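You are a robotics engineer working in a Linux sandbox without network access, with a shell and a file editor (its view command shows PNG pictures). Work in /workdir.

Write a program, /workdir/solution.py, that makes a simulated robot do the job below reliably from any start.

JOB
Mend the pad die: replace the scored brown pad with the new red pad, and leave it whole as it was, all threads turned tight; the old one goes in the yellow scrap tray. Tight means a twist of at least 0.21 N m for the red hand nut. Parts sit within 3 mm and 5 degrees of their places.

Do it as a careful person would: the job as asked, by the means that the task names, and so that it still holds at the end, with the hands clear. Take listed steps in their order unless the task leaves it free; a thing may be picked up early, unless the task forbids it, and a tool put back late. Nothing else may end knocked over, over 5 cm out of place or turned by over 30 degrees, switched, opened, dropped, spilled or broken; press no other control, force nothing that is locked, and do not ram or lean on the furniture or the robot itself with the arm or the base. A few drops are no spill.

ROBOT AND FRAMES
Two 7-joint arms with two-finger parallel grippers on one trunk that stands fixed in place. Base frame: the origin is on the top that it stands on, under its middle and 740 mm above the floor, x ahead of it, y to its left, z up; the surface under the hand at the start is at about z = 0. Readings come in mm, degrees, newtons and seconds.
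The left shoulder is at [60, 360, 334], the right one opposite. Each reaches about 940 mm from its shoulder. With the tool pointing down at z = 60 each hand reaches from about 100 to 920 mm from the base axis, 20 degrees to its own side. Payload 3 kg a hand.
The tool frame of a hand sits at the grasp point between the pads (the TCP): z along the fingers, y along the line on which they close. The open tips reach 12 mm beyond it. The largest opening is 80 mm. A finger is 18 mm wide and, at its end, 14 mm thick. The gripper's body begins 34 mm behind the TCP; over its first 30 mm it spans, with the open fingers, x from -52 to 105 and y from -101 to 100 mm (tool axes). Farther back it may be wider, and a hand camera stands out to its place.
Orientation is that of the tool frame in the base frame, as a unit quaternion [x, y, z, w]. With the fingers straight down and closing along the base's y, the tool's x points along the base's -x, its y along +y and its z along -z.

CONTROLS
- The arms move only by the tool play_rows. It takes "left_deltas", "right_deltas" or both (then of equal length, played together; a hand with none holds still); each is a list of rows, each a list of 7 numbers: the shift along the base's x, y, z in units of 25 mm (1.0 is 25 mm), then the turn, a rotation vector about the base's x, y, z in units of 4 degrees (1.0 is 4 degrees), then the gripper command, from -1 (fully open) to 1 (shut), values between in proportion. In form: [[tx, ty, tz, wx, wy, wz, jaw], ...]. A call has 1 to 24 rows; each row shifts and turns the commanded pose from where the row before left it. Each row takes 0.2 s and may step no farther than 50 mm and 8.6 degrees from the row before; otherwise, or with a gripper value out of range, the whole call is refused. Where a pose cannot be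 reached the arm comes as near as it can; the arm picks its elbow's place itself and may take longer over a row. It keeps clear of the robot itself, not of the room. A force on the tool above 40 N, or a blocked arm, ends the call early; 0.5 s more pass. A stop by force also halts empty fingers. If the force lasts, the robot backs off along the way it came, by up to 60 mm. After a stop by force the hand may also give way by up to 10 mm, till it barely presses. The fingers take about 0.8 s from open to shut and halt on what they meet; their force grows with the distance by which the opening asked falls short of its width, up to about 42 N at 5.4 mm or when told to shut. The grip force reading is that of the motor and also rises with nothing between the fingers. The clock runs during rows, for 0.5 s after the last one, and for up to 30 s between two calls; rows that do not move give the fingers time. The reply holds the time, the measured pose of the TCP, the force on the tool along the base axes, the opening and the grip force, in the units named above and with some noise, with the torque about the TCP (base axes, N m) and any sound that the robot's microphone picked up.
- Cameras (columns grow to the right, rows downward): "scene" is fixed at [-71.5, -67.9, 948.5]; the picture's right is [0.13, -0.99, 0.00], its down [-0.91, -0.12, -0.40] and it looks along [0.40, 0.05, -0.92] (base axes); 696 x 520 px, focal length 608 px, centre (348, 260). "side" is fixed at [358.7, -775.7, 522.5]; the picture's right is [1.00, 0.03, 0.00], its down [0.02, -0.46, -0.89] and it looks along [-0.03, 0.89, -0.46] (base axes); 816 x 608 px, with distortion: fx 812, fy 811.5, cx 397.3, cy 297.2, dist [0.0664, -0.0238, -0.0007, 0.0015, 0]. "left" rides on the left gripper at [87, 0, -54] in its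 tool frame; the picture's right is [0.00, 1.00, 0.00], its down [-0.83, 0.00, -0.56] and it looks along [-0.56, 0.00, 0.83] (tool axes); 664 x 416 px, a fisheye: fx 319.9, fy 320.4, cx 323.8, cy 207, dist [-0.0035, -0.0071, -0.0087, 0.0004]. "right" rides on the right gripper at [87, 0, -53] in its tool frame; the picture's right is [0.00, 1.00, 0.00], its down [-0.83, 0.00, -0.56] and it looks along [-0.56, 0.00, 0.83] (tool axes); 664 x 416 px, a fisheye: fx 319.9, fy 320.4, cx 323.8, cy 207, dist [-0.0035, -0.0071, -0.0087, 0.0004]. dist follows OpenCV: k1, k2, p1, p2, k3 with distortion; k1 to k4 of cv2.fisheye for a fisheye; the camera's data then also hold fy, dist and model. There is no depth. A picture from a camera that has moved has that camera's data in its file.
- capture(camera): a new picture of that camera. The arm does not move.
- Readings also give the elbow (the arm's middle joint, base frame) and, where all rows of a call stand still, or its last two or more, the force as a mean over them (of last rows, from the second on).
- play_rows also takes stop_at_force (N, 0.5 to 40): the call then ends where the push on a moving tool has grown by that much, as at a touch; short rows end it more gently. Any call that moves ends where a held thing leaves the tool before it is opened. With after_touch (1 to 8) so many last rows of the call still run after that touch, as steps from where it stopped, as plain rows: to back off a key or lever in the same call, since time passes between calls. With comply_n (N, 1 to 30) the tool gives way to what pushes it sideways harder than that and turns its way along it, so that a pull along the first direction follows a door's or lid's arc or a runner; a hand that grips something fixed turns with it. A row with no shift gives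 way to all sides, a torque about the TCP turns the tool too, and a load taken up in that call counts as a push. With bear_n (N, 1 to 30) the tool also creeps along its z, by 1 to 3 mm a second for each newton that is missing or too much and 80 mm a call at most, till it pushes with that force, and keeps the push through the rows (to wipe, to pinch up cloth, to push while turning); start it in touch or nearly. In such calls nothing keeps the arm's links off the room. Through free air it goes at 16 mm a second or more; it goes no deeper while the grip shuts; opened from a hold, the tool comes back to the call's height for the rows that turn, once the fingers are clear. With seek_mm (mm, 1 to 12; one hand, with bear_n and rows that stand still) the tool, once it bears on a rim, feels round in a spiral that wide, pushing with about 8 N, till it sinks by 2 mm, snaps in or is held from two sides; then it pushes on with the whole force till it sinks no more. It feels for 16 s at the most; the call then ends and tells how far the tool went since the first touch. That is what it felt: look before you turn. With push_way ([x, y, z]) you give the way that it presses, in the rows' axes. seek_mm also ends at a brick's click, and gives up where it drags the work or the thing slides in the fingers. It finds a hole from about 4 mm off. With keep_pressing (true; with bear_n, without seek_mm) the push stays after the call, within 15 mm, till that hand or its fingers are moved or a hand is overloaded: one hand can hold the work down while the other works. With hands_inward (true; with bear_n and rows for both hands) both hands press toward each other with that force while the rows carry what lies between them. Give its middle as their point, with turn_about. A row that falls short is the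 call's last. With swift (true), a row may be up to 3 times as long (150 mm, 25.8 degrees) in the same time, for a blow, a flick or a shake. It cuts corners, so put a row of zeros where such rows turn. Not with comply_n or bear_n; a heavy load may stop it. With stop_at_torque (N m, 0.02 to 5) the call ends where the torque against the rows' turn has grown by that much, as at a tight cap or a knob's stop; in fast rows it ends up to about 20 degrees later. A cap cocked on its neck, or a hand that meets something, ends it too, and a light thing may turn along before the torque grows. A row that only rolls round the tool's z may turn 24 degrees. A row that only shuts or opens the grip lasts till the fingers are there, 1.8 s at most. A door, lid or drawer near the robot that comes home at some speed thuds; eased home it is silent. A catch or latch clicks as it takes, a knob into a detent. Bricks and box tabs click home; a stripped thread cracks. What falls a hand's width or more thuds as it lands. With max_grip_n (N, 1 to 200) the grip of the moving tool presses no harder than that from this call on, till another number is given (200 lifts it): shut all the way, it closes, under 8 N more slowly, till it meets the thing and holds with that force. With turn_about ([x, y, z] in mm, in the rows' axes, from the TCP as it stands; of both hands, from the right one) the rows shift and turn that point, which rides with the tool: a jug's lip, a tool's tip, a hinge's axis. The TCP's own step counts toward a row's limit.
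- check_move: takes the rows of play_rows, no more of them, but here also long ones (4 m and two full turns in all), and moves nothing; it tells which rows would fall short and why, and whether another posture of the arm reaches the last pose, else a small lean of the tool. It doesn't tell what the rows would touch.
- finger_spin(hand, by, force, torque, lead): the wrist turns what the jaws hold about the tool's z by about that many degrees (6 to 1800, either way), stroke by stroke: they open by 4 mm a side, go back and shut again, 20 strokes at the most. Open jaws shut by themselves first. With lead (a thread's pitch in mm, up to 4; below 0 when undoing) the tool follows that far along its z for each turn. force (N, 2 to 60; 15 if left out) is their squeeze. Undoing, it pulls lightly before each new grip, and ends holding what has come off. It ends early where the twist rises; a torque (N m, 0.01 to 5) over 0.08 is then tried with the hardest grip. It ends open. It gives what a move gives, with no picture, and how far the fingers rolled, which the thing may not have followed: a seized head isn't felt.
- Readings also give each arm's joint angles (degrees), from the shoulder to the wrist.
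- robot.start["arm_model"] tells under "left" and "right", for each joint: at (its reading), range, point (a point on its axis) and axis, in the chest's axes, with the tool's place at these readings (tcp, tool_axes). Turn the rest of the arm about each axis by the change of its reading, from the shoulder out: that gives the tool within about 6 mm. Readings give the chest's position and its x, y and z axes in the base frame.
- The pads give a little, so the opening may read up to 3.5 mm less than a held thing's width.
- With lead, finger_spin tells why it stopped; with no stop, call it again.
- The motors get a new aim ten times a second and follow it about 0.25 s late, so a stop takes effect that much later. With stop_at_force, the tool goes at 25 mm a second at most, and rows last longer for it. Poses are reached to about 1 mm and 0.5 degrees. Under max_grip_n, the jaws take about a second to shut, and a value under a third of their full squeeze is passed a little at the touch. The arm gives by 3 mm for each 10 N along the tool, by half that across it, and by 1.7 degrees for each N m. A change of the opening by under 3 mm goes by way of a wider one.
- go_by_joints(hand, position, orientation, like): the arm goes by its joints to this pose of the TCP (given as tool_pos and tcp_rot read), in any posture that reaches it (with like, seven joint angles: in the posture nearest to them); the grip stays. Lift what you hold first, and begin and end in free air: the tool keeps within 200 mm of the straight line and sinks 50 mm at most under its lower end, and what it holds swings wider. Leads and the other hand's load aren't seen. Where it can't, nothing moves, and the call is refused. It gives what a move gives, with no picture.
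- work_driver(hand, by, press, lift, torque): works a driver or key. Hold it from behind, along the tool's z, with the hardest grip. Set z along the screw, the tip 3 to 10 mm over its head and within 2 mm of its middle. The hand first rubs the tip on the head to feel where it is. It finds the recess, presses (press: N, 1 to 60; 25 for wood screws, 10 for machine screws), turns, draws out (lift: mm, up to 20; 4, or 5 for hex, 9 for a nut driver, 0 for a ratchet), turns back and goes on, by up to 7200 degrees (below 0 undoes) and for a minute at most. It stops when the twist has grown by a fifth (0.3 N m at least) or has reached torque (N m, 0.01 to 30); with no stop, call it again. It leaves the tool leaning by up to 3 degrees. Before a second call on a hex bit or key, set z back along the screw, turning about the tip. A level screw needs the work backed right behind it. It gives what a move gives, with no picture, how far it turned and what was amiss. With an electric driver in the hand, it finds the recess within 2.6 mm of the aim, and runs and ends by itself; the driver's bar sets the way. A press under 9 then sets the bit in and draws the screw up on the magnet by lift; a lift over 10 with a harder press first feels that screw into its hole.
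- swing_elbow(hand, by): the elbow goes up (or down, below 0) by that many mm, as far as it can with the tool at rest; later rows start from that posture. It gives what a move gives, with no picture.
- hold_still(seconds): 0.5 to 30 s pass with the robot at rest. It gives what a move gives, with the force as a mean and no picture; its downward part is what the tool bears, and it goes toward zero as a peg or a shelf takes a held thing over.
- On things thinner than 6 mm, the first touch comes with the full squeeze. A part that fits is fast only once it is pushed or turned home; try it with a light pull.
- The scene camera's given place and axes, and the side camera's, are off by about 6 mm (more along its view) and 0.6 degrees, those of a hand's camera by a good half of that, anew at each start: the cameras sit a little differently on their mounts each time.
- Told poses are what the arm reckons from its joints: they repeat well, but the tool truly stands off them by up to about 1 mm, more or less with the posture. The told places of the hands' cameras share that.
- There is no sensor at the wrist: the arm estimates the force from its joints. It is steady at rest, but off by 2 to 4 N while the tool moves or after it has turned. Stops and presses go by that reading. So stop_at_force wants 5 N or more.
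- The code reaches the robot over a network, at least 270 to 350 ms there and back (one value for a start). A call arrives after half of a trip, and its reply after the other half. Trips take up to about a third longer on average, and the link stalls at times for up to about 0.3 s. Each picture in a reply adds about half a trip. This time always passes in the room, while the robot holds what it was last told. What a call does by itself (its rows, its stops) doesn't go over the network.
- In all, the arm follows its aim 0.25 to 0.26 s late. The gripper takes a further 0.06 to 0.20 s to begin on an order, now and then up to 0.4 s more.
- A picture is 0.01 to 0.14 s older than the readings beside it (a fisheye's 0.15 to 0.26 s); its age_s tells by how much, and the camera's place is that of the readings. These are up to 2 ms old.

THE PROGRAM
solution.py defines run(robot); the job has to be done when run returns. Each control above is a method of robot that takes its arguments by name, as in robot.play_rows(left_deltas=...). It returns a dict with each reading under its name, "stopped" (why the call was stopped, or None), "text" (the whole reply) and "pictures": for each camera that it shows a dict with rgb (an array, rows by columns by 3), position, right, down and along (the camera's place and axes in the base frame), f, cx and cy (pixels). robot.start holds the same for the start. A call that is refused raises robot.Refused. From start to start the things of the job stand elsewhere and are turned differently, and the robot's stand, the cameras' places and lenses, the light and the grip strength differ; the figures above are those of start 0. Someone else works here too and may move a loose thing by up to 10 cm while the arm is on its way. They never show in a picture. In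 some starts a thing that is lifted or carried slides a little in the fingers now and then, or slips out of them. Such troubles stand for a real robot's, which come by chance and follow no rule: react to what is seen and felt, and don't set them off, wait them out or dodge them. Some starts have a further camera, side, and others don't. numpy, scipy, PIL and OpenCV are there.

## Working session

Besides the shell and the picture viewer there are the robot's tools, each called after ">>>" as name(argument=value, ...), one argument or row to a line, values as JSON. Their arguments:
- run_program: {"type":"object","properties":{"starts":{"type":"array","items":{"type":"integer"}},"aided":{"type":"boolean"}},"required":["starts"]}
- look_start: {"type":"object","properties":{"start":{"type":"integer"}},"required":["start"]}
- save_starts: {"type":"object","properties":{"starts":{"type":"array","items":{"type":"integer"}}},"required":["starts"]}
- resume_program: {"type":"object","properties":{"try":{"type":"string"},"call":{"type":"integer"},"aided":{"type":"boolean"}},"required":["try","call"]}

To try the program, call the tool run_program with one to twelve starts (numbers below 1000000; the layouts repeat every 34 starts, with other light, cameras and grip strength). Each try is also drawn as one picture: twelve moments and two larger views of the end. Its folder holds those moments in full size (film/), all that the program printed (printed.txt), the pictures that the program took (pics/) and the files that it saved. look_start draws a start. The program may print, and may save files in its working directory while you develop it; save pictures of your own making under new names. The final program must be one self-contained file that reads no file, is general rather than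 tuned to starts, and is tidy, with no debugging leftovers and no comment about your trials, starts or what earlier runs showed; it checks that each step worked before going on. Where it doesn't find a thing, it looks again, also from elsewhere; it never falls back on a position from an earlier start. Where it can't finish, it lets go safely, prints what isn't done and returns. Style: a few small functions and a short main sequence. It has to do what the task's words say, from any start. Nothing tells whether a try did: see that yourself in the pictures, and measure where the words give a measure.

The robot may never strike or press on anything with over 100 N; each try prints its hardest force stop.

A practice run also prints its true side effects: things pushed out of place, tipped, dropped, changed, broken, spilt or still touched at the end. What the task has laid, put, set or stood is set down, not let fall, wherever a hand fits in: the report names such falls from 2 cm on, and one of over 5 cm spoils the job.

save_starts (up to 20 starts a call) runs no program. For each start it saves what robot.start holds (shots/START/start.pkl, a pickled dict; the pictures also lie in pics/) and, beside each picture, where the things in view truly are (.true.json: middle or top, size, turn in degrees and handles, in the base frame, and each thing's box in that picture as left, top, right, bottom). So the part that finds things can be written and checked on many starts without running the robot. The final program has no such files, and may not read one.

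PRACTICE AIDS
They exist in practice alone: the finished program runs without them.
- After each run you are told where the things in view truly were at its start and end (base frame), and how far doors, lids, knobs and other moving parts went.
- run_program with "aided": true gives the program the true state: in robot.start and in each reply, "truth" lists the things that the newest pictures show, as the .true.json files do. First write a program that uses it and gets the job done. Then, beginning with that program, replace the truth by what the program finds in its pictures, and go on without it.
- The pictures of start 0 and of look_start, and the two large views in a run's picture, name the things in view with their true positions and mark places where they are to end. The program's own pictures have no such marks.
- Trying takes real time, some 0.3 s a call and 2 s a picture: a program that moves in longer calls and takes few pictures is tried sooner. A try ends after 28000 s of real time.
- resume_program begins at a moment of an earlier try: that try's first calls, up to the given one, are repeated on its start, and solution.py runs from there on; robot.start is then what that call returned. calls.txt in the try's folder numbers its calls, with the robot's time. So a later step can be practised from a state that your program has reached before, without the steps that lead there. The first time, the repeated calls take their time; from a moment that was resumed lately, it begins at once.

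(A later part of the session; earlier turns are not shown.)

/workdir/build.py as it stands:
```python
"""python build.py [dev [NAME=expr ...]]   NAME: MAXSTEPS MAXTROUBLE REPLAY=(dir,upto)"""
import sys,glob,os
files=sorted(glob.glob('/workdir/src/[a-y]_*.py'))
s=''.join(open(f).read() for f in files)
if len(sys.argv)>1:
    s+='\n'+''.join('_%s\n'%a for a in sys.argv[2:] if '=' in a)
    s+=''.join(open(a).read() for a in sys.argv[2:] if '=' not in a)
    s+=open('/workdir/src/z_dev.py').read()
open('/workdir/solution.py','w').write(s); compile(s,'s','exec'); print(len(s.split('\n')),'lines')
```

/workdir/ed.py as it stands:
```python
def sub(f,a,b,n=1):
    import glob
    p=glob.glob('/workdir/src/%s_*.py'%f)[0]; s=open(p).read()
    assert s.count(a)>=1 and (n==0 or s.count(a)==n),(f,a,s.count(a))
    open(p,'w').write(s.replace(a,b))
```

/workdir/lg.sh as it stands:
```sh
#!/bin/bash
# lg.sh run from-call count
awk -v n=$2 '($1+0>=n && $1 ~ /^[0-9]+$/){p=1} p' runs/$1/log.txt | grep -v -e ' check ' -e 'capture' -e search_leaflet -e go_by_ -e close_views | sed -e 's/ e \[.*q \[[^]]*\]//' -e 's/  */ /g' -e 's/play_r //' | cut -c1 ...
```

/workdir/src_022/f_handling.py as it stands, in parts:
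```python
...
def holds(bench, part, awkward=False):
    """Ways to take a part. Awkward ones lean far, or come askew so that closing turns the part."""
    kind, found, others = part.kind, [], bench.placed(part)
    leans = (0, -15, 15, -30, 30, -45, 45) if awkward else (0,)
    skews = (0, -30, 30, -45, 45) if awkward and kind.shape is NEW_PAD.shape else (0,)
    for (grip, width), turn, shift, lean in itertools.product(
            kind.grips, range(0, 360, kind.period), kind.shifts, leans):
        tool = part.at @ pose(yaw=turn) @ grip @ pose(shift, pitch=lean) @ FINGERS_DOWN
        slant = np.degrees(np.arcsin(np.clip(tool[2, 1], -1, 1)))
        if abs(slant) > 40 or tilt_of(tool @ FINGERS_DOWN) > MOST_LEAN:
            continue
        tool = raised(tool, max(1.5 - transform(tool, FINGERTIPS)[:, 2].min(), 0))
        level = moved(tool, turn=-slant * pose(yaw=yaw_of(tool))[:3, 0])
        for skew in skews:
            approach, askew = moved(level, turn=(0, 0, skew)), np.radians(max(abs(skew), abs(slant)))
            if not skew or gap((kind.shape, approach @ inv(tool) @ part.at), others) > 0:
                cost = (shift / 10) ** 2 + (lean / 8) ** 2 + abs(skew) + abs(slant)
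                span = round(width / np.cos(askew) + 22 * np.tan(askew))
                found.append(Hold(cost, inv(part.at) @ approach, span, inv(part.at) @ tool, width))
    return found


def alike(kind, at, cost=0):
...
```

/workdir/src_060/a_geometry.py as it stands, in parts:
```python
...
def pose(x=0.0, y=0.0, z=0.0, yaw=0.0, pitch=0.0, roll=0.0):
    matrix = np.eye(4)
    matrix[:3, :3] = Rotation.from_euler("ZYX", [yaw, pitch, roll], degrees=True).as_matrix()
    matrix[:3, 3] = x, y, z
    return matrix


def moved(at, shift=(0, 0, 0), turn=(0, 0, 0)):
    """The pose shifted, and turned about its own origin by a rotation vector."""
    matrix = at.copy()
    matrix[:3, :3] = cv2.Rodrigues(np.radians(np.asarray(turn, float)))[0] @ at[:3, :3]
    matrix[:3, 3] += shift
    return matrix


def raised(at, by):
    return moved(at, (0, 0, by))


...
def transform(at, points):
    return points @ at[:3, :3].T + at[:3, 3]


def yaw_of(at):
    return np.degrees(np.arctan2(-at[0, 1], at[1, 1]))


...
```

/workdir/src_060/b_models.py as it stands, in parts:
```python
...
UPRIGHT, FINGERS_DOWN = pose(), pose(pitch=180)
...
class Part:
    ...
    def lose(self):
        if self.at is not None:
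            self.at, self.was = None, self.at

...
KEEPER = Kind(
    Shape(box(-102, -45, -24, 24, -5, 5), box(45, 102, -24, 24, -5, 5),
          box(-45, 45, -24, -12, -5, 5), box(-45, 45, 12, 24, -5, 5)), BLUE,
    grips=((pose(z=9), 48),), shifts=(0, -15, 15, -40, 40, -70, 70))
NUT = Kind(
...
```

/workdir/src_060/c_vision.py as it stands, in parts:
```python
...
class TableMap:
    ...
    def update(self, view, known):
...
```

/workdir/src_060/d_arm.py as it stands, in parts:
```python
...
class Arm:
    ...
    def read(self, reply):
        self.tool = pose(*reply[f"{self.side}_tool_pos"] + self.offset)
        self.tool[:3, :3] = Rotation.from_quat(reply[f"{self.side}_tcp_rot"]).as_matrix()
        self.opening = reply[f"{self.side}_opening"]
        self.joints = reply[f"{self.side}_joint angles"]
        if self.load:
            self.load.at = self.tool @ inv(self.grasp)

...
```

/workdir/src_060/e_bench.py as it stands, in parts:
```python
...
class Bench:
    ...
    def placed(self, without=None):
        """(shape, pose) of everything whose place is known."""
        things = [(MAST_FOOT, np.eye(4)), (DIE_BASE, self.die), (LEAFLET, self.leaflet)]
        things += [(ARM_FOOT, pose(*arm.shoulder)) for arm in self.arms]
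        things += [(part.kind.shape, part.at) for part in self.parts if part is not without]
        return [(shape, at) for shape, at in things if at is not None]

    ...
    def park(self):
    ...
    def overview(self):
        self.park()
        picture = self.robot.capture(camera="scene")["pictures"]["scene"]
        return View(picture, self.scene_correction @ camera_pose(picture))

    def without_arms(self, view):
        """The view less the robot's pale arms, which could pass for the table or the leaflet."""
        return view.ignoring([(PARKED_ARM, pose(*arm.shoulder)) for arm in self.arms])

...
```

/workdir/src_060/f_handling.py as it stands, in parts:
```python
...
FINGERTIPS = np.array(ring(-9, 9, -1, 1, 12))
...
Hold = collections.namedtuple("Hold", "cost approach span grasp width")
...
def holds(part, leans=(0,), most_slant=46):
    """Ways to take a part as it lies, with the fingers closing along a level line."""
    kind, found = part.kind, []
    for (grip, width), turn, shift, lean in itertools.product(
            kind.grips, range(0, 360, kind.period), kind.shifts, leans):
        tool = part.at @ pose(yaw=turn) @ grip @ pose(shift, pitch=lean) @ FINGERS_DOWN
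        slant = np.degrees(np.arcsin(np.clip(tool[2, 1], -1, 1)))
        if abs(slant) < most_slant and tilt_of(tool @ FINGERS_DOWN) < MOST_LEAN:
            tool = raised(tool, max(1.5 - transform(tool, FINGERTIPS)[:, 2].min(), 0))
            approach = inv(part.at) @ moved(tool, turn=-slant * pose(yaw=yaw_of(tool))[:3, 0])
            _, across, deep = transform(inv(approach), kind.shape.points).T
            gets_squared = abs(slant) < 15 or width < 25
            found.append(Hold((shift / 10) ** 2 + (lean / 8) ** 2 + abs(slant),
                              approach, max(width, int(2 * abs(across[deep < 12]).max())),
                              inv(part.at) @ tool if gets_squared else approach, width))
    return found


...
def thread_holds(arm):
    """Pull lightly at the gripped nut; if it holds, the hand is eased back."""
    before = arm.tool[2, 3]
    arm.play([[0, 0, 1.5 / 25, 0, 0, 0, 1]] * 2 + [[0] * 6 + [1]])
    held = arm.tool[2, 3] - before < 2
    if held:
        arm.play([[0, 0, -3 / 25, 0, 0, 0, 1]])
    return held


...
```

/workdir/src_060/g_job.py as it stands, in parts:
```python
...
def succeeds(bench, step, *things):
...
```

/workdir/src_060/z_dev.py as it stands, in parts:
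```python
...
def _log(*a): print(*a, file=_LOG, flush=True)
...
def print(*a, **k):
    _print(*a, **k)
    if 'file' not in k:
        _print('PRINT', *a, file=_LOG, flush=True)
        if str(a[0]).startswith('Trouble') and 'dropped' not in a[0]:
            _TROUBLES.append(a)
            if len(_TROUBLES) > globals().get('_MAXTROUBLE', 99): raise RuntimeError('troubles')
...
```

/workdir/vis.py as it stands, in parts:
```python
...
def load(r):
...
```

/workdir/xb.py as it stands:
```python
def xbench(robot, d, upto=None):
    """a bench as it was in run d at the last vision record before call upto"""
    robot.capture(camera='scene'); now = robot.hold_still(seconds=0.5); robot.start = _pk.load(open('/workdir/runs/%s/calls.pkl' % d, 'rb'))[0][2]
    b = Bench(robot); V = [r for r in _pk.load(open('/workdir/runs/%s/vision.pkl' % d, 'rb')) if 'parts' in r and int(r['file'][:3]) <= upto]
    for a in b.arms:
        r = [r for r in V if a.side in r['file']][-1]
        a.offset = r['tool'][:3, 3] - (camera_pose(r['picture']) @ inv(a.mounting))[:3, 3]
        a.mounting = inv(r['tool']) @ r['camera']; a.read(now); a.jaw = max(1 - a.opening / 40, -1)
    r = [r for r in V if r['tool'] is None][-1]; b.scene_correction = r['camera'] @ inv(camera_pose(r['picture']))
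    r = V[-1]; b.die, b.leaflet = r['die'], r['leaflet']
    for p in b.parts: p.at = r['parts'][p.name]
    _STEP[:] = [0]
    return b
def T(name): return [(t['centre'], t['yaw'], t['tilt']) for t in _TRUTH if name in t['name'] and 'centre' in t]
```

View /workdir/pics/a.png

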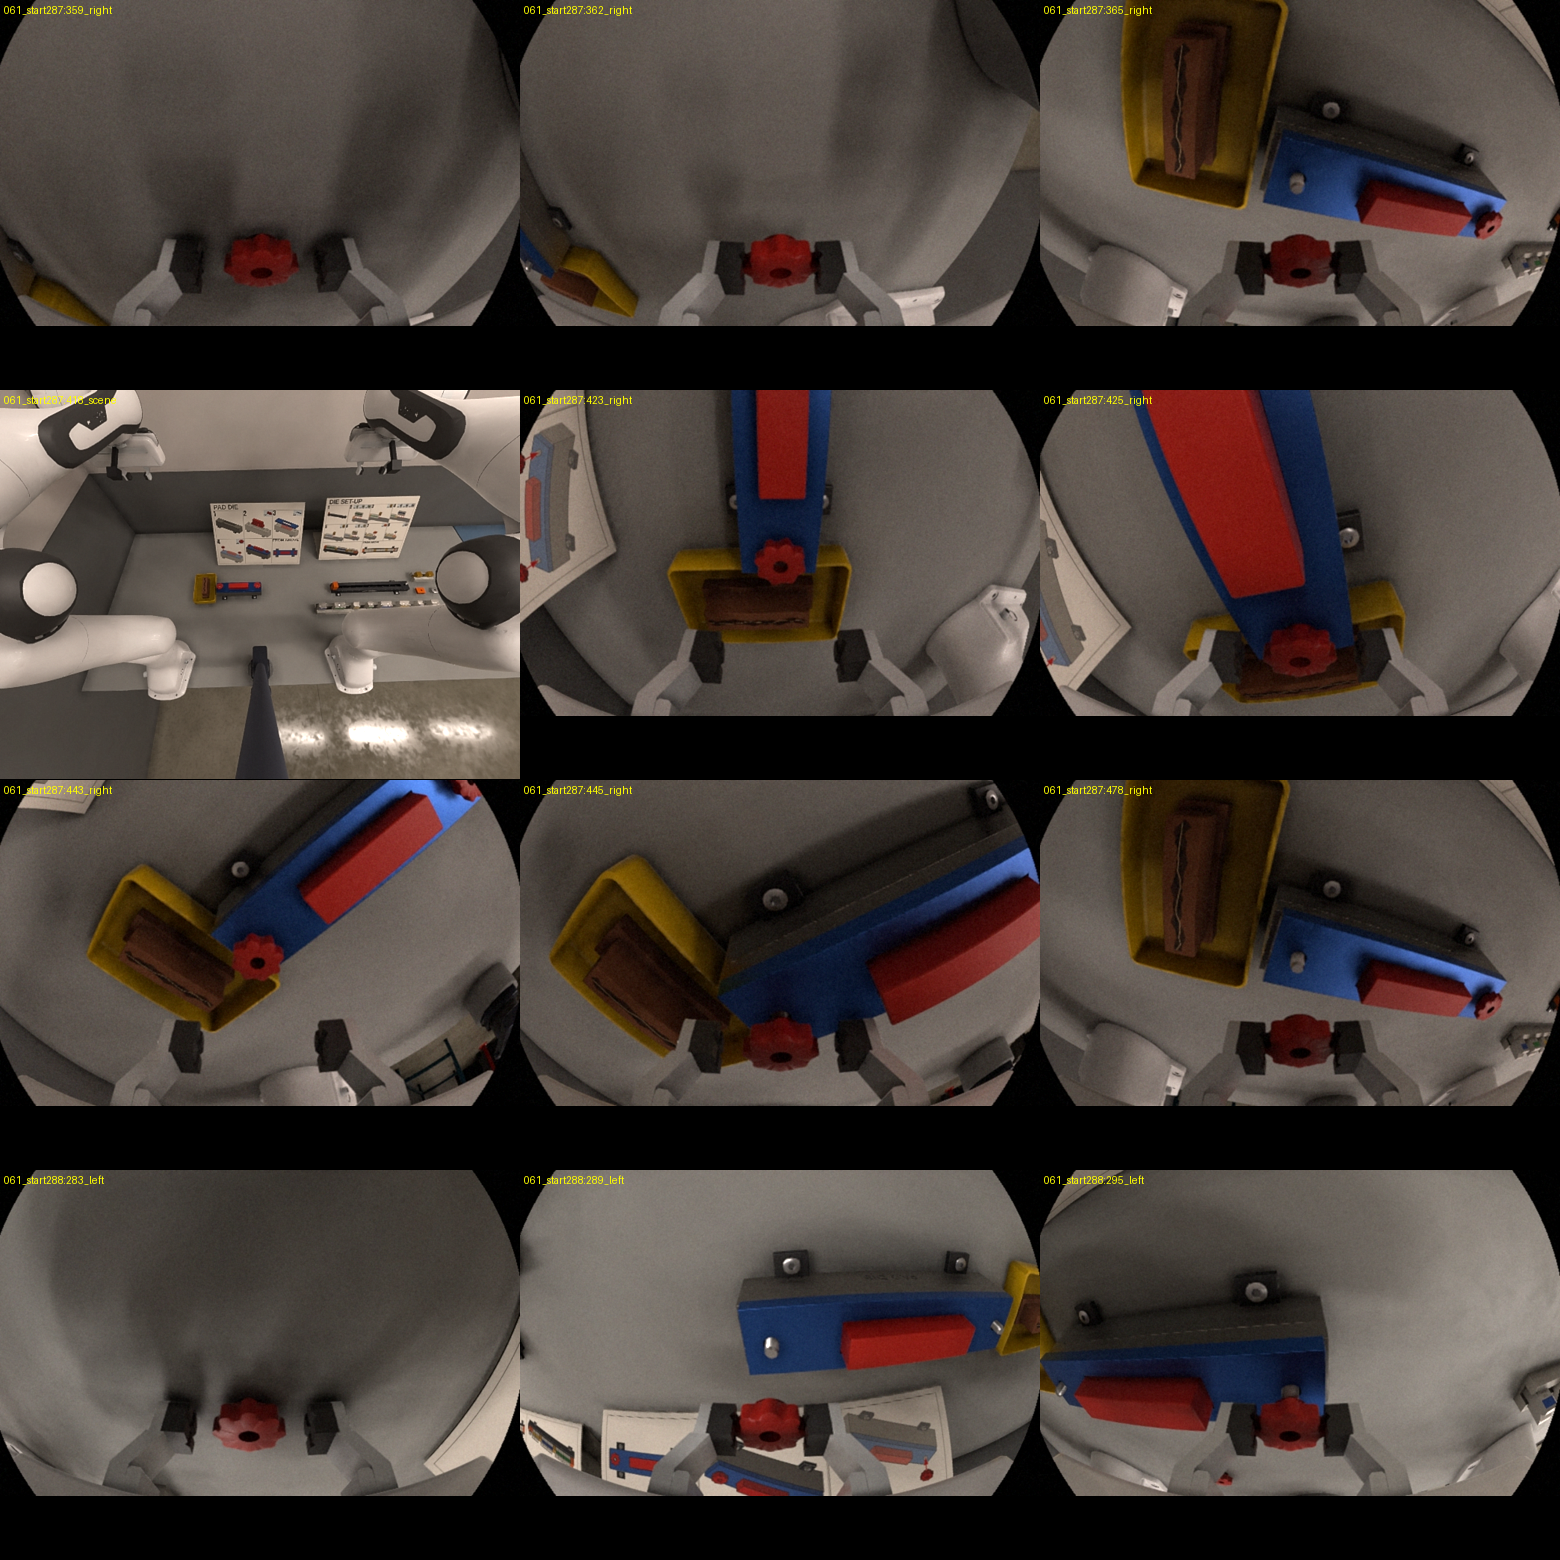

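```bash
cd /workdir && sed -n '308,330p' runs/061_start287/calls.txt | tr '\n' ';'; echo; grep -n "" runs/061_start288/calls.txt | sed -n '245,272p' | cut -d: -f2 | tr '\n' ';'; cat > solution.py <<'EOF'
import numpy as np
from scipy.spatial.transform import Rotation
np.set_printoptions(suppress=True, precision=2)
def show(r, tag):
    for d in ('left','right'):
        if r[d+'_tool_pos'][2] < 200:
            R = (Rotation.from_quat(r[d + '_tcp_rot']) * Rotation.from_quat([0, 1, 0, 0])).as_euler('ZYX', degrees=True)
            print(tag, d, r[d+'_tool_pos'], R, r[d+'_opening'], r[d+'_contact_force'], r.get('stopped'))
            side=d
    print([(t['name'], t['centre'], t['yaw'], t['tilt']) for t in r.get('truth', []) if 'centre' in t and ('hand nut' in t['name'] or 'keeper' in t['name'] or 'die' in t['name'])])
    return side
def run(robot):
    d=show(robot.start,'start')
    show(robot.capture(camera=d),'pic')
EOF
```

```text
308 719.0 s check_move;309 719.5 s check_move;310 722.2 s go_by_joints;311 726.2 s play_rows;312 726.6 s capture;313 731.1 s play_rows;314 731.5 s capture;315 733.4 s play_rows;316 736.3 s play_rows;317 736.7 s capture;318 737.4 s check_move;319 742.1 s play_rows;320 742.5 s capture;321 744.3 s play_rows;322 747.2 s play_rows;323 749.9 s play_rows;324 751.3 s play_rows;325 752.5 s play_rows;326 755.3 s play_rows;327 756.6 s play_rows;328 759.5 s play_rows;329 762.4 s play_rows;330 763.6 s play_rows;
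245 554.0 s play_rows;246 554.3 s capture;247 555.0 s check_move;248 559.0 s play_rows;249 559.4 s capture;250 561.2 s play_rows;251 563.8 s play_rows;252 566.7 s play_rows;253 568.2 s play_rows;254 568.6 s capture;255 581.0 s check_move;256 585.7 s play_rows;257 586.2 s capture;258 587.7 s play_rows;259 590.6 s play_rows;260 592.0 s play_rows;261 593.4 s play_rows;262 596.5 s play_rows;263 599.6 s go_by_joints;264 600.0 s capture;265 601.5 s capture;266 602.1 s check_move;267 605.5 s go_by_joints;268 611.0 s play_rows;269 611.3 s capture;270 611.8 s check_move;271 615.9 s play_rows;272 616.2 s capture;
```

```bash
cd /workdir && cat > solution.py <<'EOF'
import numpy as np
from scipy.spatial.transform import Rotation
np.set_printoptions(suppress=True, precision=2)
def show(r, tag):
    for d in ('left','right'):
        if r[d+'_tool_pos'][2] < 200:
            R = (Rotation.from_quat(r[d + '_tcp_rot']) * Rotation.from_quat([0, 1, 0, 0])).as_euler('ZYX', degrees=True)
            if tag!='pic': print(tag, d, r[d+'_tool_pos'], R, r[d+'_opening'], r[d+'_contact_force'], r.get('stopped'))
            side=d
    if tag=='pic': print([(t['name'][:8], t['centre'], t['yaw'], t['tilt']) for t in r.get('truth', []) if 'centre' in t and ('hand nut' in t['name'] or 'keeper' in t['name'])])
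    return side
def run(robot):
    d=show(robot.start,'start')
    P=lambda rows,**k: robot.play_rows(**{d+'_deltas':rows},**k)
    show(robot.capture(camera=d),'pic')
    show(P([[0]*6+[1]]+[[0,0,-0.625/8/25,0,0,-180/8/4,1]]*8),'roll')
    show(robot.capture(camera=d),'pic')
    show(P([[0, 0, 1.5 / 25, 0, 0, 0, 1]] * 2 + [[0] * 6 + [1]]),'pull')
    show(robot.capture(camera=d),'pic')
    show(P([[0, 0, 1.0 / 25, 0, 0, 0, 1]] * 2 + [[0] * 6 + [1]]),'pull')
    show(robot.capture(camera=d),'pic')
EOF
```

```text
(no output)
```

>>> resume_program(
  try="061_start287",
  call=322,
  aided=true,
)

```text
start 287: the program crashed; ended at 748 s after 1 calls; force stops 0; side effects: pd nut0 is still touched; picture: runs/062_start287/film.png
truly, at the start (base frame, mm): new red pad middle [319.0, -115.0, 20.0], turned 65.0 degrees; keeper plate middle [355.0, 90.0, 47.0], turned -90.0 degrees; red hand nut middle [355.0, 176.0, 59.0], turned -90.0 degrees; red hand nut middle [355.0, 4.0, 59.0], turned -90.0 degrees; scored brown pad middle [355.0, 90.0, 48.0], turned -90.0 degrees; yellow scrap tray top [371.0, 253.0, 4.0], turned -178.0 degrees; pad die leaflet middle [604.0, -7.0, 133.0], turned -91.0 degrees; yellow scrap tray middle [371.0, 253.0, 15.0], turned -178.0 degrees
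truly, at the end (base frame, mm): new red pad middle [355.0, 90.0, 48.0], turned 90.0 degrees; keeper plate middle [355.0, 89.0, 47.0], turned -90.0 degrees; red hand nut middle [351.0, 174.0, 68.0], turned 84.0 degrees; red hand nut middle [355.0, 4.0, 59.0], turned 63.0 degrees; scored brown pad middle [374.0, 251.0, 24.0], turned 3.0 degrees; yellow scrap tray top [371.0, 253.0, 4.0], turned -178.0 degrees; yellow scrap tray middle [371.0, 253.0, 15.0], turned -178.0 degrees; pad die leaflet middle [604.0, -7.0, 133.0], turned -91.0 degrees
start right [355.9, 175.8, 75.9] [-163.79    0.73   -0.24] 28.7 [-1.7, -1.0, -0.4] stopped in row 10 (right hand): the force on the tool changed by as much as was asked; the commanded pose now lies on the row's line, as far along as the tool got
Traceback (most recent call last):
  File "solution.py", line 15, in run
    show(robot.capture(camera=d),'pic')
    ~~~~^^^^^^^^^^^^^^^^^^^^^^^^^^^^^^^
  File "solution.py", line 6, in show
    if r[d+'_tool_pos'][2] < 200:
       ~^^^^^^^^^^^^^^^
KeyError: 'left_tool_pos'
```

>>> resume_program(
  try="061_start288",
  call=251,
  aided=true,
)

```text
start 288: the program crashed; ended at 564 s after 1 calls; force stops 0; side effects: pd nut1 is still touched; picture: runs/063_start288/film.png
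truly, at the start (base frame, mm): new red pad middle [224.0, -101.0, 20.0], turned -38.0 degrees; keeper plate middle [355.0, 90.0, 47.0], turned -90.0 degrees; red hand nut middle [355.0, 176.0, 59.0], turned -90.0 degrees; red hand nut middle [355.0, 4.0, 59.0], turned -90.0 degrees; scored brown pad middle [355.0, 90.0, 48.0], turned -90.0 degrees; yellow scrap tray top [365.0, 315.0, 4.0], turned -90.0 degrees; pad die leaflet middle [571.0, -20.0, 133.0], turned -88.0 degrees; yellow scrap tray middle [365.0, 315.0, 15.0], turned -90.0 degrees
truly, at the end (base frame, mm): new red pad middle [355.0, 90.0, 48.0], turned -90.0 degrees; keeper plate middle [355.0, 90.0, 47.0], turned -90.0 degrees; red hand nut middle [131.0, 119.0, 7.0], turned 0.0 degrees; red hand nut middle [355.0, 4.0, 68.0], turned 39.0 degrees; scored brown pad middle [368.0, 317.0, 24.0], turned -90.0 degrees; yellow scrap tray top [365.0, 315.0, 4.0], turned -90.0 degrees; pad die leaflet middle [571.0, -20.0, 133.0], turned -88.0 degrees; blue banded die middle [250.0, -280.0, 32.0], turned -90.0 degrees; yellow scrap tray middle [365.0, 315.0, 15.0], turned -90.0 degrees; green banded die middle [250.0, -356.0, 32.0], turned -90.0 degrees; yellow banded die middle [250.0, -430.0, 32.0], turned -90.0 degrees
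start left [355.7, 3.9, 74.4] [-5.73 -0.8   0.15] 28.5 [-0.5, 0.1, -0.7] None
Traceback (most recent call last):
  File "solution.py", line 15, in run
    show(robot.capture(camera=d),'pic')
    ~~~~^^^^^^^^^^^^^^^^^^^^^^^^^^^^^^^
  File "solution.py", line 6, in show
    if r[d+'_tool_pos'][2] < 200:
       ~^^^^^^^^^^^^^^^
KeyError: 'left_tool_pos'
```

```bash
cd /workdir && python - <<'EOF'
s=open('solution.py').read()
s=s.replace("    for d in ('left','right'):\n        if r[d+'_tool_pos'][2] < 200:","    side=None\n    for d in ('left','right'):\n        if tag!='pic' and r[d+'_tool_pos'][2] < 200:")
open('solution.py','w').write(s)
EOF
```

```text
(no output)
```

>>> resume_program(
  try="061_start287",
  call=322,
  aided=true,
)

```text
start 287: the program ran to its end; ended at 755 s after 7 calls; force stops 0; side effects: pd nut0 is still touched; picture: runs/064_start287/film.png
truly, at the start (base frame, mm): new red pad middle [319.0, -115.0, 20.0], turned 65.0 degrees; keeper plate middle [355.0, 90.0, 47.0], turned -90.0 degrees; red hand nut middle [355.0, 176.0, 59.0], turned -90.0 degrees; red hand nut middle [355.0, 4.0, 59.0], turned -90.0 degrees; scored brown pad middle [355.0, 90.0, 48.0], turned -90.0 degrees; yellow scrap tray top [371.0, 253.0, 4.0], turned -178.0 degrees; pad die leaflet middle [604.0, -7.0, 133.0], turned -91.0 degrees; yellow scrap tray middle [371.0, 253.0, 15.0], turned -178.0 degrees
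truly, at the end (base frame, mm): new red pad middle [355.0, 90.0, 48.0], turned 90.0 degrees; keeper plate middle [355.0, 89.0, 47.0], turned -90.0 degrees; red hand nut middle [361.0, 177.0, 72.0], turned -96.0 degrees; red hand nut middle [355.0, 4.0, 59.0], turned 63.0 degrees; scored brown pad middle [374.0, 251.0, 24.0], turned 3.0 degrees; yellow scrap tray top [371.0, 253.0, 4.0], turned -178.0 degrees; yellow scrap tray middle [371.0, 253.0, 15.0], turned -178.0 degrees; pad die leaflet middle [604.0, -7.0, 133.0], turned -91.0 degrees
start right [355.9, 175.8, 75.9] [-163.79    0.73   -0.24] 28.7 [-1.7, -1.0, -0.4] stopped in row 10 (right hand): the force on the tool changed by as much as was asked; the commanded pose now lies on the row's line, as far along as the tool got
[('keeper p', [355.0, 89.0, 47.0], -90.0, 0), ('red hand', [351.0, 174.0, 68.0], 84.0, 2), ('red hand', [355.0, 4.0, 59.0], 63.0, 0)]
roll right [356.2, 176.2, 75.9] [15.98  0.52 -0.39] 28.7 [-2.8, 0.5, 0.1] None
[('keeper p', [355.0, 89.0, 47.0], -90.0, 0), ('red hand', [361.0, 177.0, 68.0], -96.0, 2), ('red hand', [355.0, 4.0, 59.0], 63.0, 0)]
pull right [355.7, 175.9, 78.0] [16.21  0.75 -0.36] 28.7 [-3.3, 0.9, -2.0] None
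[('keeper p', [355.0, 89.0, 47.0], -90.0, 0), ('red hand', [361.0, 177.0, 70.0], -96.0, 2), ('red hand', [355.0, 4.0, 59.0], 63.0, 0)]
pull right [355.9, 176.0, 80.0] [16.21  0.75 -0.36] 28.7 [-4.0, 1.3, -2.4] None
[('keeper p', [355.0, 89.0, 47.0], -90.0, 0), ('red hand', [361.0, 177.0, 72.0], -96.0, 2), ('red hand', [355.0, 4.0, 59.0], 63.0, 0)]
```

>>> resume_program(
  try="061_start288",
  call=251,
  aided=true,
)

```text
start 288: the program ran to its end; ended at 572 s after 7 calls; force stops 0; side effects: pd nut1 is still touched; picture: runs/065_start288/film.png
truly, at the start (base frame, mm): new red pad middle [224.0, -101.0, 20.0], turned -38.0 degrees; keeper plate middle [355.0, 90.0, 47.0], turned -90.0 degrees; red hand nut middle [355.0, 176.0, 59.0], turned -90.0 degrees; red hand nut middle [355.0, 4.0, 59.0], turned -90.0 degrees; scored brown pad middle [355.0, 90.0, 48.0], turned -90.0 degrees; yellow scrap tray top [365.0, 315.0, 4.0], turned -90.0 degrees; pad die leaflet middle [571.0, -20.0, 133.0], turned -88.0 degrees; yellow scrap tray middle [365.0, 315.0, 15.0], turned -90.0 degrees
truly, at the end (base frame, mm): new red pad middle [355.0, 90.0, 48.0], turned -90.0 degrees; keeper plate middle [355.0, 90.0, 47.0], turned -90.0 degrees; red hand nut middle [131.0, 119.0, 7.0], turned 0.0 degrees; red hand nut middle [355.0, 4.0, 72.0], turned -141.0 degrees; scored brown pad middle [368.0, 317.0, 24.0], turned -90.0 degrees; yellow scrap tray top [365.0, 315.0, 4.0], turned -90.0 degrees; pad die leaflet middle [571.0, -20.0, 133.0], turned -88.0 degrees; blue banded die middle [250.0, -280.0, 32.0], turned -90.0 degrees; yellow scrap tray middle [365.0, 315.0, 15.0], turned -90.0 degrees; green banded die middle [250.0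, -356.0, 32.0], turned -90.0 degrees; yellow banded die middle [250.0, -430.0, 32.0], turned -90.0 degrees
start left [355.7, 3.9, 74.4] [-5.73 -0.8   0.15] 28.5 [-0.5, 0.1, -0.7] None
[('keeper p', [355.0, 90.0, 47.0], -90.0, 0), ('red hand', [131.0, 119.0, 7.0], 0.0, 0), ('red hand', [355.0, 4.0, 68.0], 39.0, 1)]
roll left [355.2, 3.6, 74.0] [174.84  -1.03   0.05] 28.5 [-0.9, -0.2, -1.8] None
[('keeper p', [355.0, 90.0, 47.0], -90.0, 0), ('red hand', [131.0, 119.0, 7.0], 0.0, 0), ('red hand', [355.0, 4.0, 67.0], -140.0, 1)]
pull left [354.9, 3.5, 76.3] [174.38  -0.92   0.04] 28.5 [0.7, 0.6, -2.2] None
[('keeper p', [355.0, 90.0, 47.0], -90.0, 0), ('red hand', [131.0, 119.0, 7.0], 0.0, 0), ('red hand', [355.0, 4.0, 70.0], -141.0, 1)]
pull left [355.0, 3.6, 78.4] [174.38  -0.92   0.04] 28.5 [-0.2, 0.5, -2.0] None
[('keeper p', [355.0, 90.0, 47.0], -90.0, 0), ('red hand', [131.0, 119.0, 7.0], 0.0, 0), ('red hand', [355.0, 4.0, 72.0], -141.0, 1)]
```

```bash
cd /workdir && cp solution_060.py solution.py && cat > t6.py <<'EOF'
import pickle,glob,numpy as np
R=[]
for f in sorted(glob.glob('runs/0[2-5]*/calls.pkl')):
    try: C=pickle.load(open(f,'rb'))
    except Exception: continue
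    prev=None
    for name,k,r in C:
        if isinstance(r,dict) and name=='play_rows':
            for d in ('left','right'):
                rows=k.get(d+'_deltas')
                if rows and len(rows)==3 and abs(rows[0][2]-1.5/25)<1e-9 and prev:
                    R.append((r[d+'_tool_pos'][2]-prev[d+'_tool_pos'][2], r[d+'_contact_force'][2], prev[d+'_contact_force'][2]))
        if isinstance(r,dict) and 'left_tool_pos' in r: prev=r
R=np.array(R); print(len(R))
for lo in np.arange(-0.4,4.2,0.2):
    m=(R[:,0]>=lo-1e-6)&(R[:,0]<lo+0.2-1e-6)
    if m.any(): print('%.1f n=%d F %.1f..%.1f  before %.1f..%.1f'%(lo,m.sum(),R[m,1].min(),R[m,1].max(),R[m,2].min(),R[m,2].max()))
EOF
python t6.py
```

```text
252
0.0 n=108 F -15.8..-0.4  before -9.3..8.1
1.6 n=1 F 0.1..0.1  before -0.4..-0.4
1.8 n=2 F -1.3..0.0  before -1.6..0.6
2.0 n=7 F -3.4..1.8  before -4.2..1.7
2.2 n=10 F -4.8..1.9  before -3.0..2.2
2.4 n=13 F -2.5..2.4  before -1.7..2.0
2.6 n=20 F -3.4..2.8  before -2.6..3.8
2.8 n=21 F -3.4..2.6  before -2.4..3.2
3.0 n=25 F -3.9..2.2  before -3.6..2.3
3.2 n=19 F -4.2..2.1  before -2.9..2.5
3.4 n=10 F -3.3..2.7  before -2.5..3.6
3.6 n=10 F -5.1..0.0  before -4.9..1.0
3.8 n=4 F -0.7..0.5  before 0.1..1.2
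4.0 n=2 F 0.4..1.4  before 1.5..1.7
```

```bash
cd /workdir && python - <<'EOF'
from ed import sub
sub('f','held = arm.tool[2, 3] - before < 2','held = arm.tool[2, 3] - before < 0.8')
sub('b','''    grips=((pose(z=9), 48),), shifts=(0, -15, 15, -40, 40, -70, 70))''','''    grips=((pose(z=9), 48), (pose(y=-25, roll=90), 10), (pose(y=25, roll=-90), 10)),
    shifts=(0, -15, 15, -40, 40, -55, 55, -70, 70), lies=(UPRIGHT, pose(roll=90)))''')
sub('f','''    kind, found = part.kind, []
    for (grip''','''    kind, found = part.kind, []
    lowest = max(transform(part.at, kind.shape.corners)[:, 2].min(), 0) + 1.5
    for (grip''')
sub('f','''            tool = raised(tool, max(1.5 - transform(tool, FINGERTIPS)[:, 2].min(), 0))
            approach = inv(part.at) @ moved(tool, turn=-slant * pose(yaw=yaw_of(tool))[:3, 0])
            _, across, deep = transform(inv(approach), kind.shape.points).T
            gets_squared = abs(slant) < 15 or width < 25
            found.append(Hold((shift / 10) ** 2 + (lean / 8) ** 2 + abs(slant),
                              approach, max(width, int(2 * abs(across[deep < 12]).max())),
                              inv(part.at) @ tool if gets_squared else approach, width))
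''','''            level = moved(tool, turn=-slant * pose(yaw=yaw_of(tool))[:3, 0])
            stays = np.radians(abs(slant)) if abs(slant) > 15 and width > 25 else 0
            tips = transform(level, FINGERTIPS)[:, 2].min()
            rise = max(lowest - tips, -width / 2 * np.sin(stays))
            approach, squared = (inv(part.at) @ raised(at, rise) for at in (level, tool))
            _, across, deep = transform(inv(approach), kind.shape.points).T
            found.append(Hold((shift / 10) ** 2 + (lean / 8) ** 2 + abs(slant),
                              approach, max(width, int(2 * abs(across[deep < 12]).max(initial=0))),
                              approach if stays else squared, int(width * np.cos(stays))))
''')
EOF
python build.py dev MAXSTEPS=4
```

```text
1695 lines
```

>>> run_program(
  starts=[295],
  aided=true,
)

```text
start 295: the program ran to its end; ended at 357 s after 148 calls; force stops 0; side effects: none; picture: runs/066_start295/film.png
truly, at the start (base frame, mm): new red pad middle [318.0, -236.0, 20.0], turned 61.0 degrees; keeper plate middle [355.0, 40.0, 47.0], turned -90.0 degrees; red hand nut middle [355.0, 126.0, 59.0], turned -90.0 degrees; red hand nut middle [355.0, -46.0, 59.0], turned -90.0 degrees; scored brown pad middle [355.0, 40.0, 48.0], turned -90.0 degrees; yellow scrap tray top [315.0, 211.0, 4.0], turned -157.0 degrees; pad die leaflet middle [598.0, 18.0, 133.0], turned -85.0 degrees; yellow scrap tray middle [315.0, 211.0, 15.0], turned -157.0 degrees; blue banded die middle [250.0, -330.0, 32.0], turned -90.0 degrees; green banded die middle [250.0, -406.0, 32.0], turned -90.0 degrees; die set-up leaflet middle [624.0, -580.0, 133.0], turned -90.0 degrees
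truly, at the end (base frame, mm): new red pad middle [318.0, -236.0, 20.0], turned 61.0 degrees; keeper plate middle [355.0, 40.0, 47.0], turned -90.0 degrees; red hand nut middle [191.0, 121.0, 7.0], turned 0.0 degrees; red hand nut middle [131.0, -121.0, 7.0], turned 0.0 degrees; scored brown pad middle [355.0, 40.0, 48.0], turned -90.0 degrees; yellow scrap tray top [315.0, 211.0, 4.0], turned -157.0 degrees; yellow scrap tray middle [315.0, 211.0, 15.0], turned -157.0 degrees; pad die leaflet middle [598.0, 18.0, 133.0], turned -85.0 degrees
DEV STOP enough
```

```bash
cd /workdir && sed -n '160,250p' runs/061_start295/calls.txt | awk '{printf "%s:%s ", $1, substr($4,1,7)}'; ls runs | tail -1
```

```text
160:capture 161:play_ro 162:play_ro 163:play_ro 164:play_ro 165:play_ro 166:go_by_j 167:capture 168:capture 169:check_m 170:go_by_j 171:play_ro 172:capture 173:check_m 174:play_ro 175:capture 176:check_m 177:play_ro 178:capture 179:check_m 180:play_ro 181:capture 182:play_ro 183:go_by_j 184:check_m 185:check_m 186:go_by_j 187:play_ro 188:capture 189:play_ro 190:capture 191:play_ro 192:play_ro 193:play_ro 194:play_ro 195:play_ro 196:go_by_j 197:capture 198:capture 199:check_m 200:go_by_j 201:play_ro 202:capture 203:check_m 204:play_ro 205:capture 206:check_m 207:play_ro 208:capture 209:check_m 210:play_ro 211:capture 212:play_ro 213:go_by_j 214:check_m 215:check_m 216:go_by_j 217:play_ro 218:capture 219:play_ro 220:capture 221:play_ro 222:play_ro 223:play_ro 224:play_ro 225:play_ro 226:go_by_j 227:capture 228:capture 229:check_m 230:go_by_j 231:play_ro 232:capture 233:check_m 234:play_ro 235:capture 236:check_m 237:play_ro 238:capture 239:check_m 240:play_ro 241:capture 242:play_ro 243:go_by_j 244:go_by_j 245:play_ro 246:capture 247:play_ro 248:go_by_j 249:go_by_j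 250:play_ro 066_start295
```

```bash
cd /workdir && cat > x6.py <<'EOF'
def run(robot):
    b = xbench(robot, _SRC, _UPTO)
    for p, (c, yaw, _) in zip(b.nuts, sorted(T('hand nut'), key=lambda t: t[0][1])): p.at = pose(*c, yaw)
    b.keeper.lose()
    b.table.update(b.without_arms(b.overview()), b.placed() + [(KEEPER.shape, pose(*c, yaw)) for c, yaw, _ in T('keeper')])
    _log(T('keeper'), T('brown'))
    print(succeeds(b, set_aside, b.keeper) and succeeds(b, scrap, b.old_pad)); b.park()
EOF
python build.py dev MAXTROUBLE=4 "SRC='066_start295'" UPTO=999 x6.py
```

```text
1704 lines
```

>>> resume_program(
  try="061_start295",
  call=166,
  aided=true,
)

```text
start 295: the program ran to its end; ended at 404 s after 0 calls; force stops 0; side effects: none; picture: runs/067_start295/film.png
truly, at the start (base frame, mm): new red pad middle [318.0, -236.0, 20.0], turned 61.0 degrees; keeper plate middle [355.0, 40.0, 47.0], turned -90.0 degrees; red hand nut middle [355.0, 126.0, 59.0], turned -90.0 degrees; red hand nut middle [355.0, -46.0, 59.0], turned -90.0 degrees; scored brown pad middle [355.0, 40.0, 48.0], turned -90.0 degrees; yellow scrap tray top [315.0, 211.0, 4.0], turned -157.0 degrees; pad die leaflet middle [598.0, 18.0, 133.0], turned -85.0 degrees; yellow scrap tray middle [315.0, 211.0, 15.0], turned -157.0 degrees; blue banded die middle [250.0, -330.0, 32.0], turned -90.0 degrees; green banded die middle [250.0, -406.0, 32.0], turned -90.0 degrees; die set-up leaflet middle [624.0, -580.0, 133.0], turned -90.0 degrees
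truly, at the end (base frame, mm): new red pad middle [318.0, -236.0, 20.0], turned 61.0 degrees; keeper plate middle [361.0, 40.0, 63.0], turned -88.0 degrees; red hand nut middle [190.0, 120.0, 7.0], turned 0.0 degrees; red hand nut middle [130.0, -121.0, 7.0], turned -1.0 degrees; scored brown pad middle [355.0, 40.0, 48.0], turned -90.0 degrees; yellow scrap tray top [315.0, 211.0, 4.0], turned -157.0 degrees
Traceback (most recent call last):
  File "solution.py", line 1699, in run
    try: _run(_Proxy(robot, *globals().get('_REPLAY', ())))
         ~~~~^^^^^^^^^^^^^^^^^^^^^^^^^^^^^^^^^^^^^^^^^^^^^^
  File "solution.py", line 1571, in run
    b = xbench(robot, _SRC, _UPTO)
        ^^^^^^
NameError: name 'xbench' is not defined. Did you mean: 'Bench'?
```

>>> resume_program(
  try="061_start295",
  call=226,
  aided=true,
)

```text
start 295: the program ran to its end; ended at 571 s after 0 calls; force stops 0; side effects: none; picture: runs/068_start295/film.png
truly, at the start (base frame, mm): new red pad middle [318.0, -236.0, 20.0], turned 61.0 degrees; keeper plate middle [355.0, 40.0, 47.0], turned -90.0 degrees; red hand nut middle [355.0, 126.0, 59.0], turned -90.0 degrees; red hand nut middle [355.0, -46.0, 59.0], turned -90.0 degrees; scored brown pad middle [355.0, 40.0, 48.0], turned -90.0 degrees; yellow scrap tray top [315.0, 211.0, 4.0], turned -157.0 degrees; pad die leaflet middle [598.0, 18.0, 133.0], turned -85.0 degrees; yellow scrap tray middle [315.0, 211.0, 15.0], turned -157.0 degrees; blue banded die middle [250.0, -330.0, 32.0], turned -90.0 degrees; green banded die middle [250.0, -406.0, 32.0], turned -90.0 degrees; die set-up leaflet middle [624.0, -580.0, 133.0], turned -90.0 degrees
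truly, at the end (base frame, mm): new red pad middle [318.0, -236.0, 20.0], turned 61.0 degrees; keeper plate middle [389.0, 39.0, 30.0], turned -88.0 degrees; red hand nut middle [190.0, 120.0, 7.0], turned 0.0 degrees; red hand nut middle [130.0, -121.0, 7.0], turned -1.0 degrees; scored brown pad middle [356.0, 40.0, 50.0], turned -90.0 degrees; yellow scrap tray top [315.0, 211.0, 4.0], turned -157.0 degrees
Traceback (most recent call last):
  File "solution.py", line 1699, in run
    try: _run(_Proxy(robot, *globals().get('_REPLAY', ())))
         ~~~~^^^^^^^^^^^^^^^^^^^^^^^^^^^^^^^^^^^^^^^^^^^^^^
  File "solution.py", line 1571, in run
    b = xbench(robot, _SRC, _UPTO)
        ^^^^^^
NameError: name 'xbench' is not defined. Did you mean: 'Bench'?
```

```bash
cd /workdir && for r in $(ls runs | tail -2); do echo == $r; ./lg.sh $r 0 400 | grep -v -e 'seen_at \(red\|scrap\|left\|right\)' | head -70; done
```

```text
== 067_start295
== 068_start295
```

```bash
cd /workdir && python build.py dev MAXTROUBLE=4 "SRC='066_start295'" UPTO=999 xb.py x6.py
```

```text
1718 lines
```

>>> resume_program(
  try="061_start295",
  call=166,
  aided=true,
)

```text
start 295: the program ran to its end; ended at 880 s after 175 calls; force stops 1, the hardest at 40 N; side effects: none; picture: runs/069_start295/film.png
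truly, at the start (base frame, mm): new red pad middle [318.0, -236.0, 20.0], turned 61.0 degrees; keeper plate middle [355.0, 40.0, 47.0], turned -90.0 degrees; red hand nut middle [355.0, 126.0, 59.0], turned -90.0 degrees; red hand nut middle [355.0, -46.0, 59.0], turned -90.0 degrees; scored brown pad middle [355.0, 40.0, 48.0], turned -90.0 degrees; yellow scrap tray top [315.0, 211.0, 4.0], turned -157.0 degrees; pad die leaflet middle [598.0, 18.0, 133.0], turned -85.0 degrees; yellow scrap tray middle [315.0, 211.0, 15.0], turned -157.0 degrees; blue banded die middle [250.0, -330.0, 32.0], turned -90.0 degrees; green banded die middle [250.0, -406.0, 32.0], turned -90.0 degrees; die set-up leaflet middle [624.0, -580.0, 133.0], turned -90.0 degrees
truly, at the end (base frame, mm): new red pad middle [318.0, -236.0, 20.0], turned 61.0 degrees; keeper plate middle [360.0, 40.0, 63.0], turned -90.0 degrees; red hand nut middle [190.0, 120.0, 7.0], turned 0.0 degrees; red hand nut middle [130.0, -121.0, 7.0], turned -1.0 degrees; scored brown pad middle [355.0, 40.0, 48.0], turned -90.0 degrees; yellow scrap tray top [315.0, 211.0, 4.0], turned -157.0 degrees; pad die leaflet middle [598.0, 18.0, 133.0], turned -85.0 degrees; yellow scrap tray middle [315.0, 211.0, 15.0], turned -157.0 degrees; blue banded die middle [250.0, -330.0, 32.0], turned -90.0 degrees; green banded die middle [250.0, -406.0, 32.0], turned -90.0 degrees
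Trouble: the fingers did not close rightly on the keeper plate.
Trouble: the right arm stopped short: stopped in row 1 (right hand): the force on the tool passed its limit at 40 N (the readings are from after the stop); the commanded pose is now the measured one.
Trouble: the fingers did not close rightly on the keeper plate.
Trouble: the fingers did not close rightly on the keeper plate.
Trouble: the fingers did not close rightly on the keeper plate.
DEV STOP troubles
```

>>> resume_program(
  try="061_start295",
  call=226,
  aided=true,
)

```text
start 295: the program ran to its end; ended at 815 s after 109 calls; force stops 0; side effects: none; picture: runs/070_start295/film.png
truly, at the start (base frame, mm): new red pad middle [318.0, -236.0, 20.0], turned 61.0 degrees; keeper plate middle [355.0, 40.0, 47.0], turned -90.0 degrees; red hand nut middle [355.0, 126.0, 59.0], turned -90.0 degrees; red hand nut middle [355.0, -46.0, 59.0], turned -90.0 degrees; scored brown pad middle [355.0, 40.0, 48.0], turned -90.0 degrees; yellow scrap tray top [315.0, 211.0, 4.0], turned -157.0 degrees; pad die leaflet middle [598.0, 18.0, 133.0], turned -85.0 degrees; yellow scrap tray middle [315.0, 211.0, 15.0], turned -157.0 degrees; blue banded die middle [250.0, -330.0, 32.0], turned -90.0 degrees; green banded die middle [250.0, -406.0, 32.0], turned -90.0 degrees; die set-up leaflet middle [624.0, -580.0, 133.0], turned -90.0 degrees
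truly, at the end (base frame, mm): new red pad middle [318.0, -236.0, 20.0], turned 61.0 degrees; keeper plate middle [218.0, -59.0, 5.0], turned -90.0 degrees; red hand nut middle [190.0, 120.0, 7.0], turned 0.0 degrees; red hand nut middle [130.0, -121.0, 7.0], turned -1.0 degrees; scored brown pad middle [320.0, 211.0, 24.0], turned -156.0 degrees; yellow scrap tray top [315.0, 211.0, 4.0], turned -157.0 degrees
True
```

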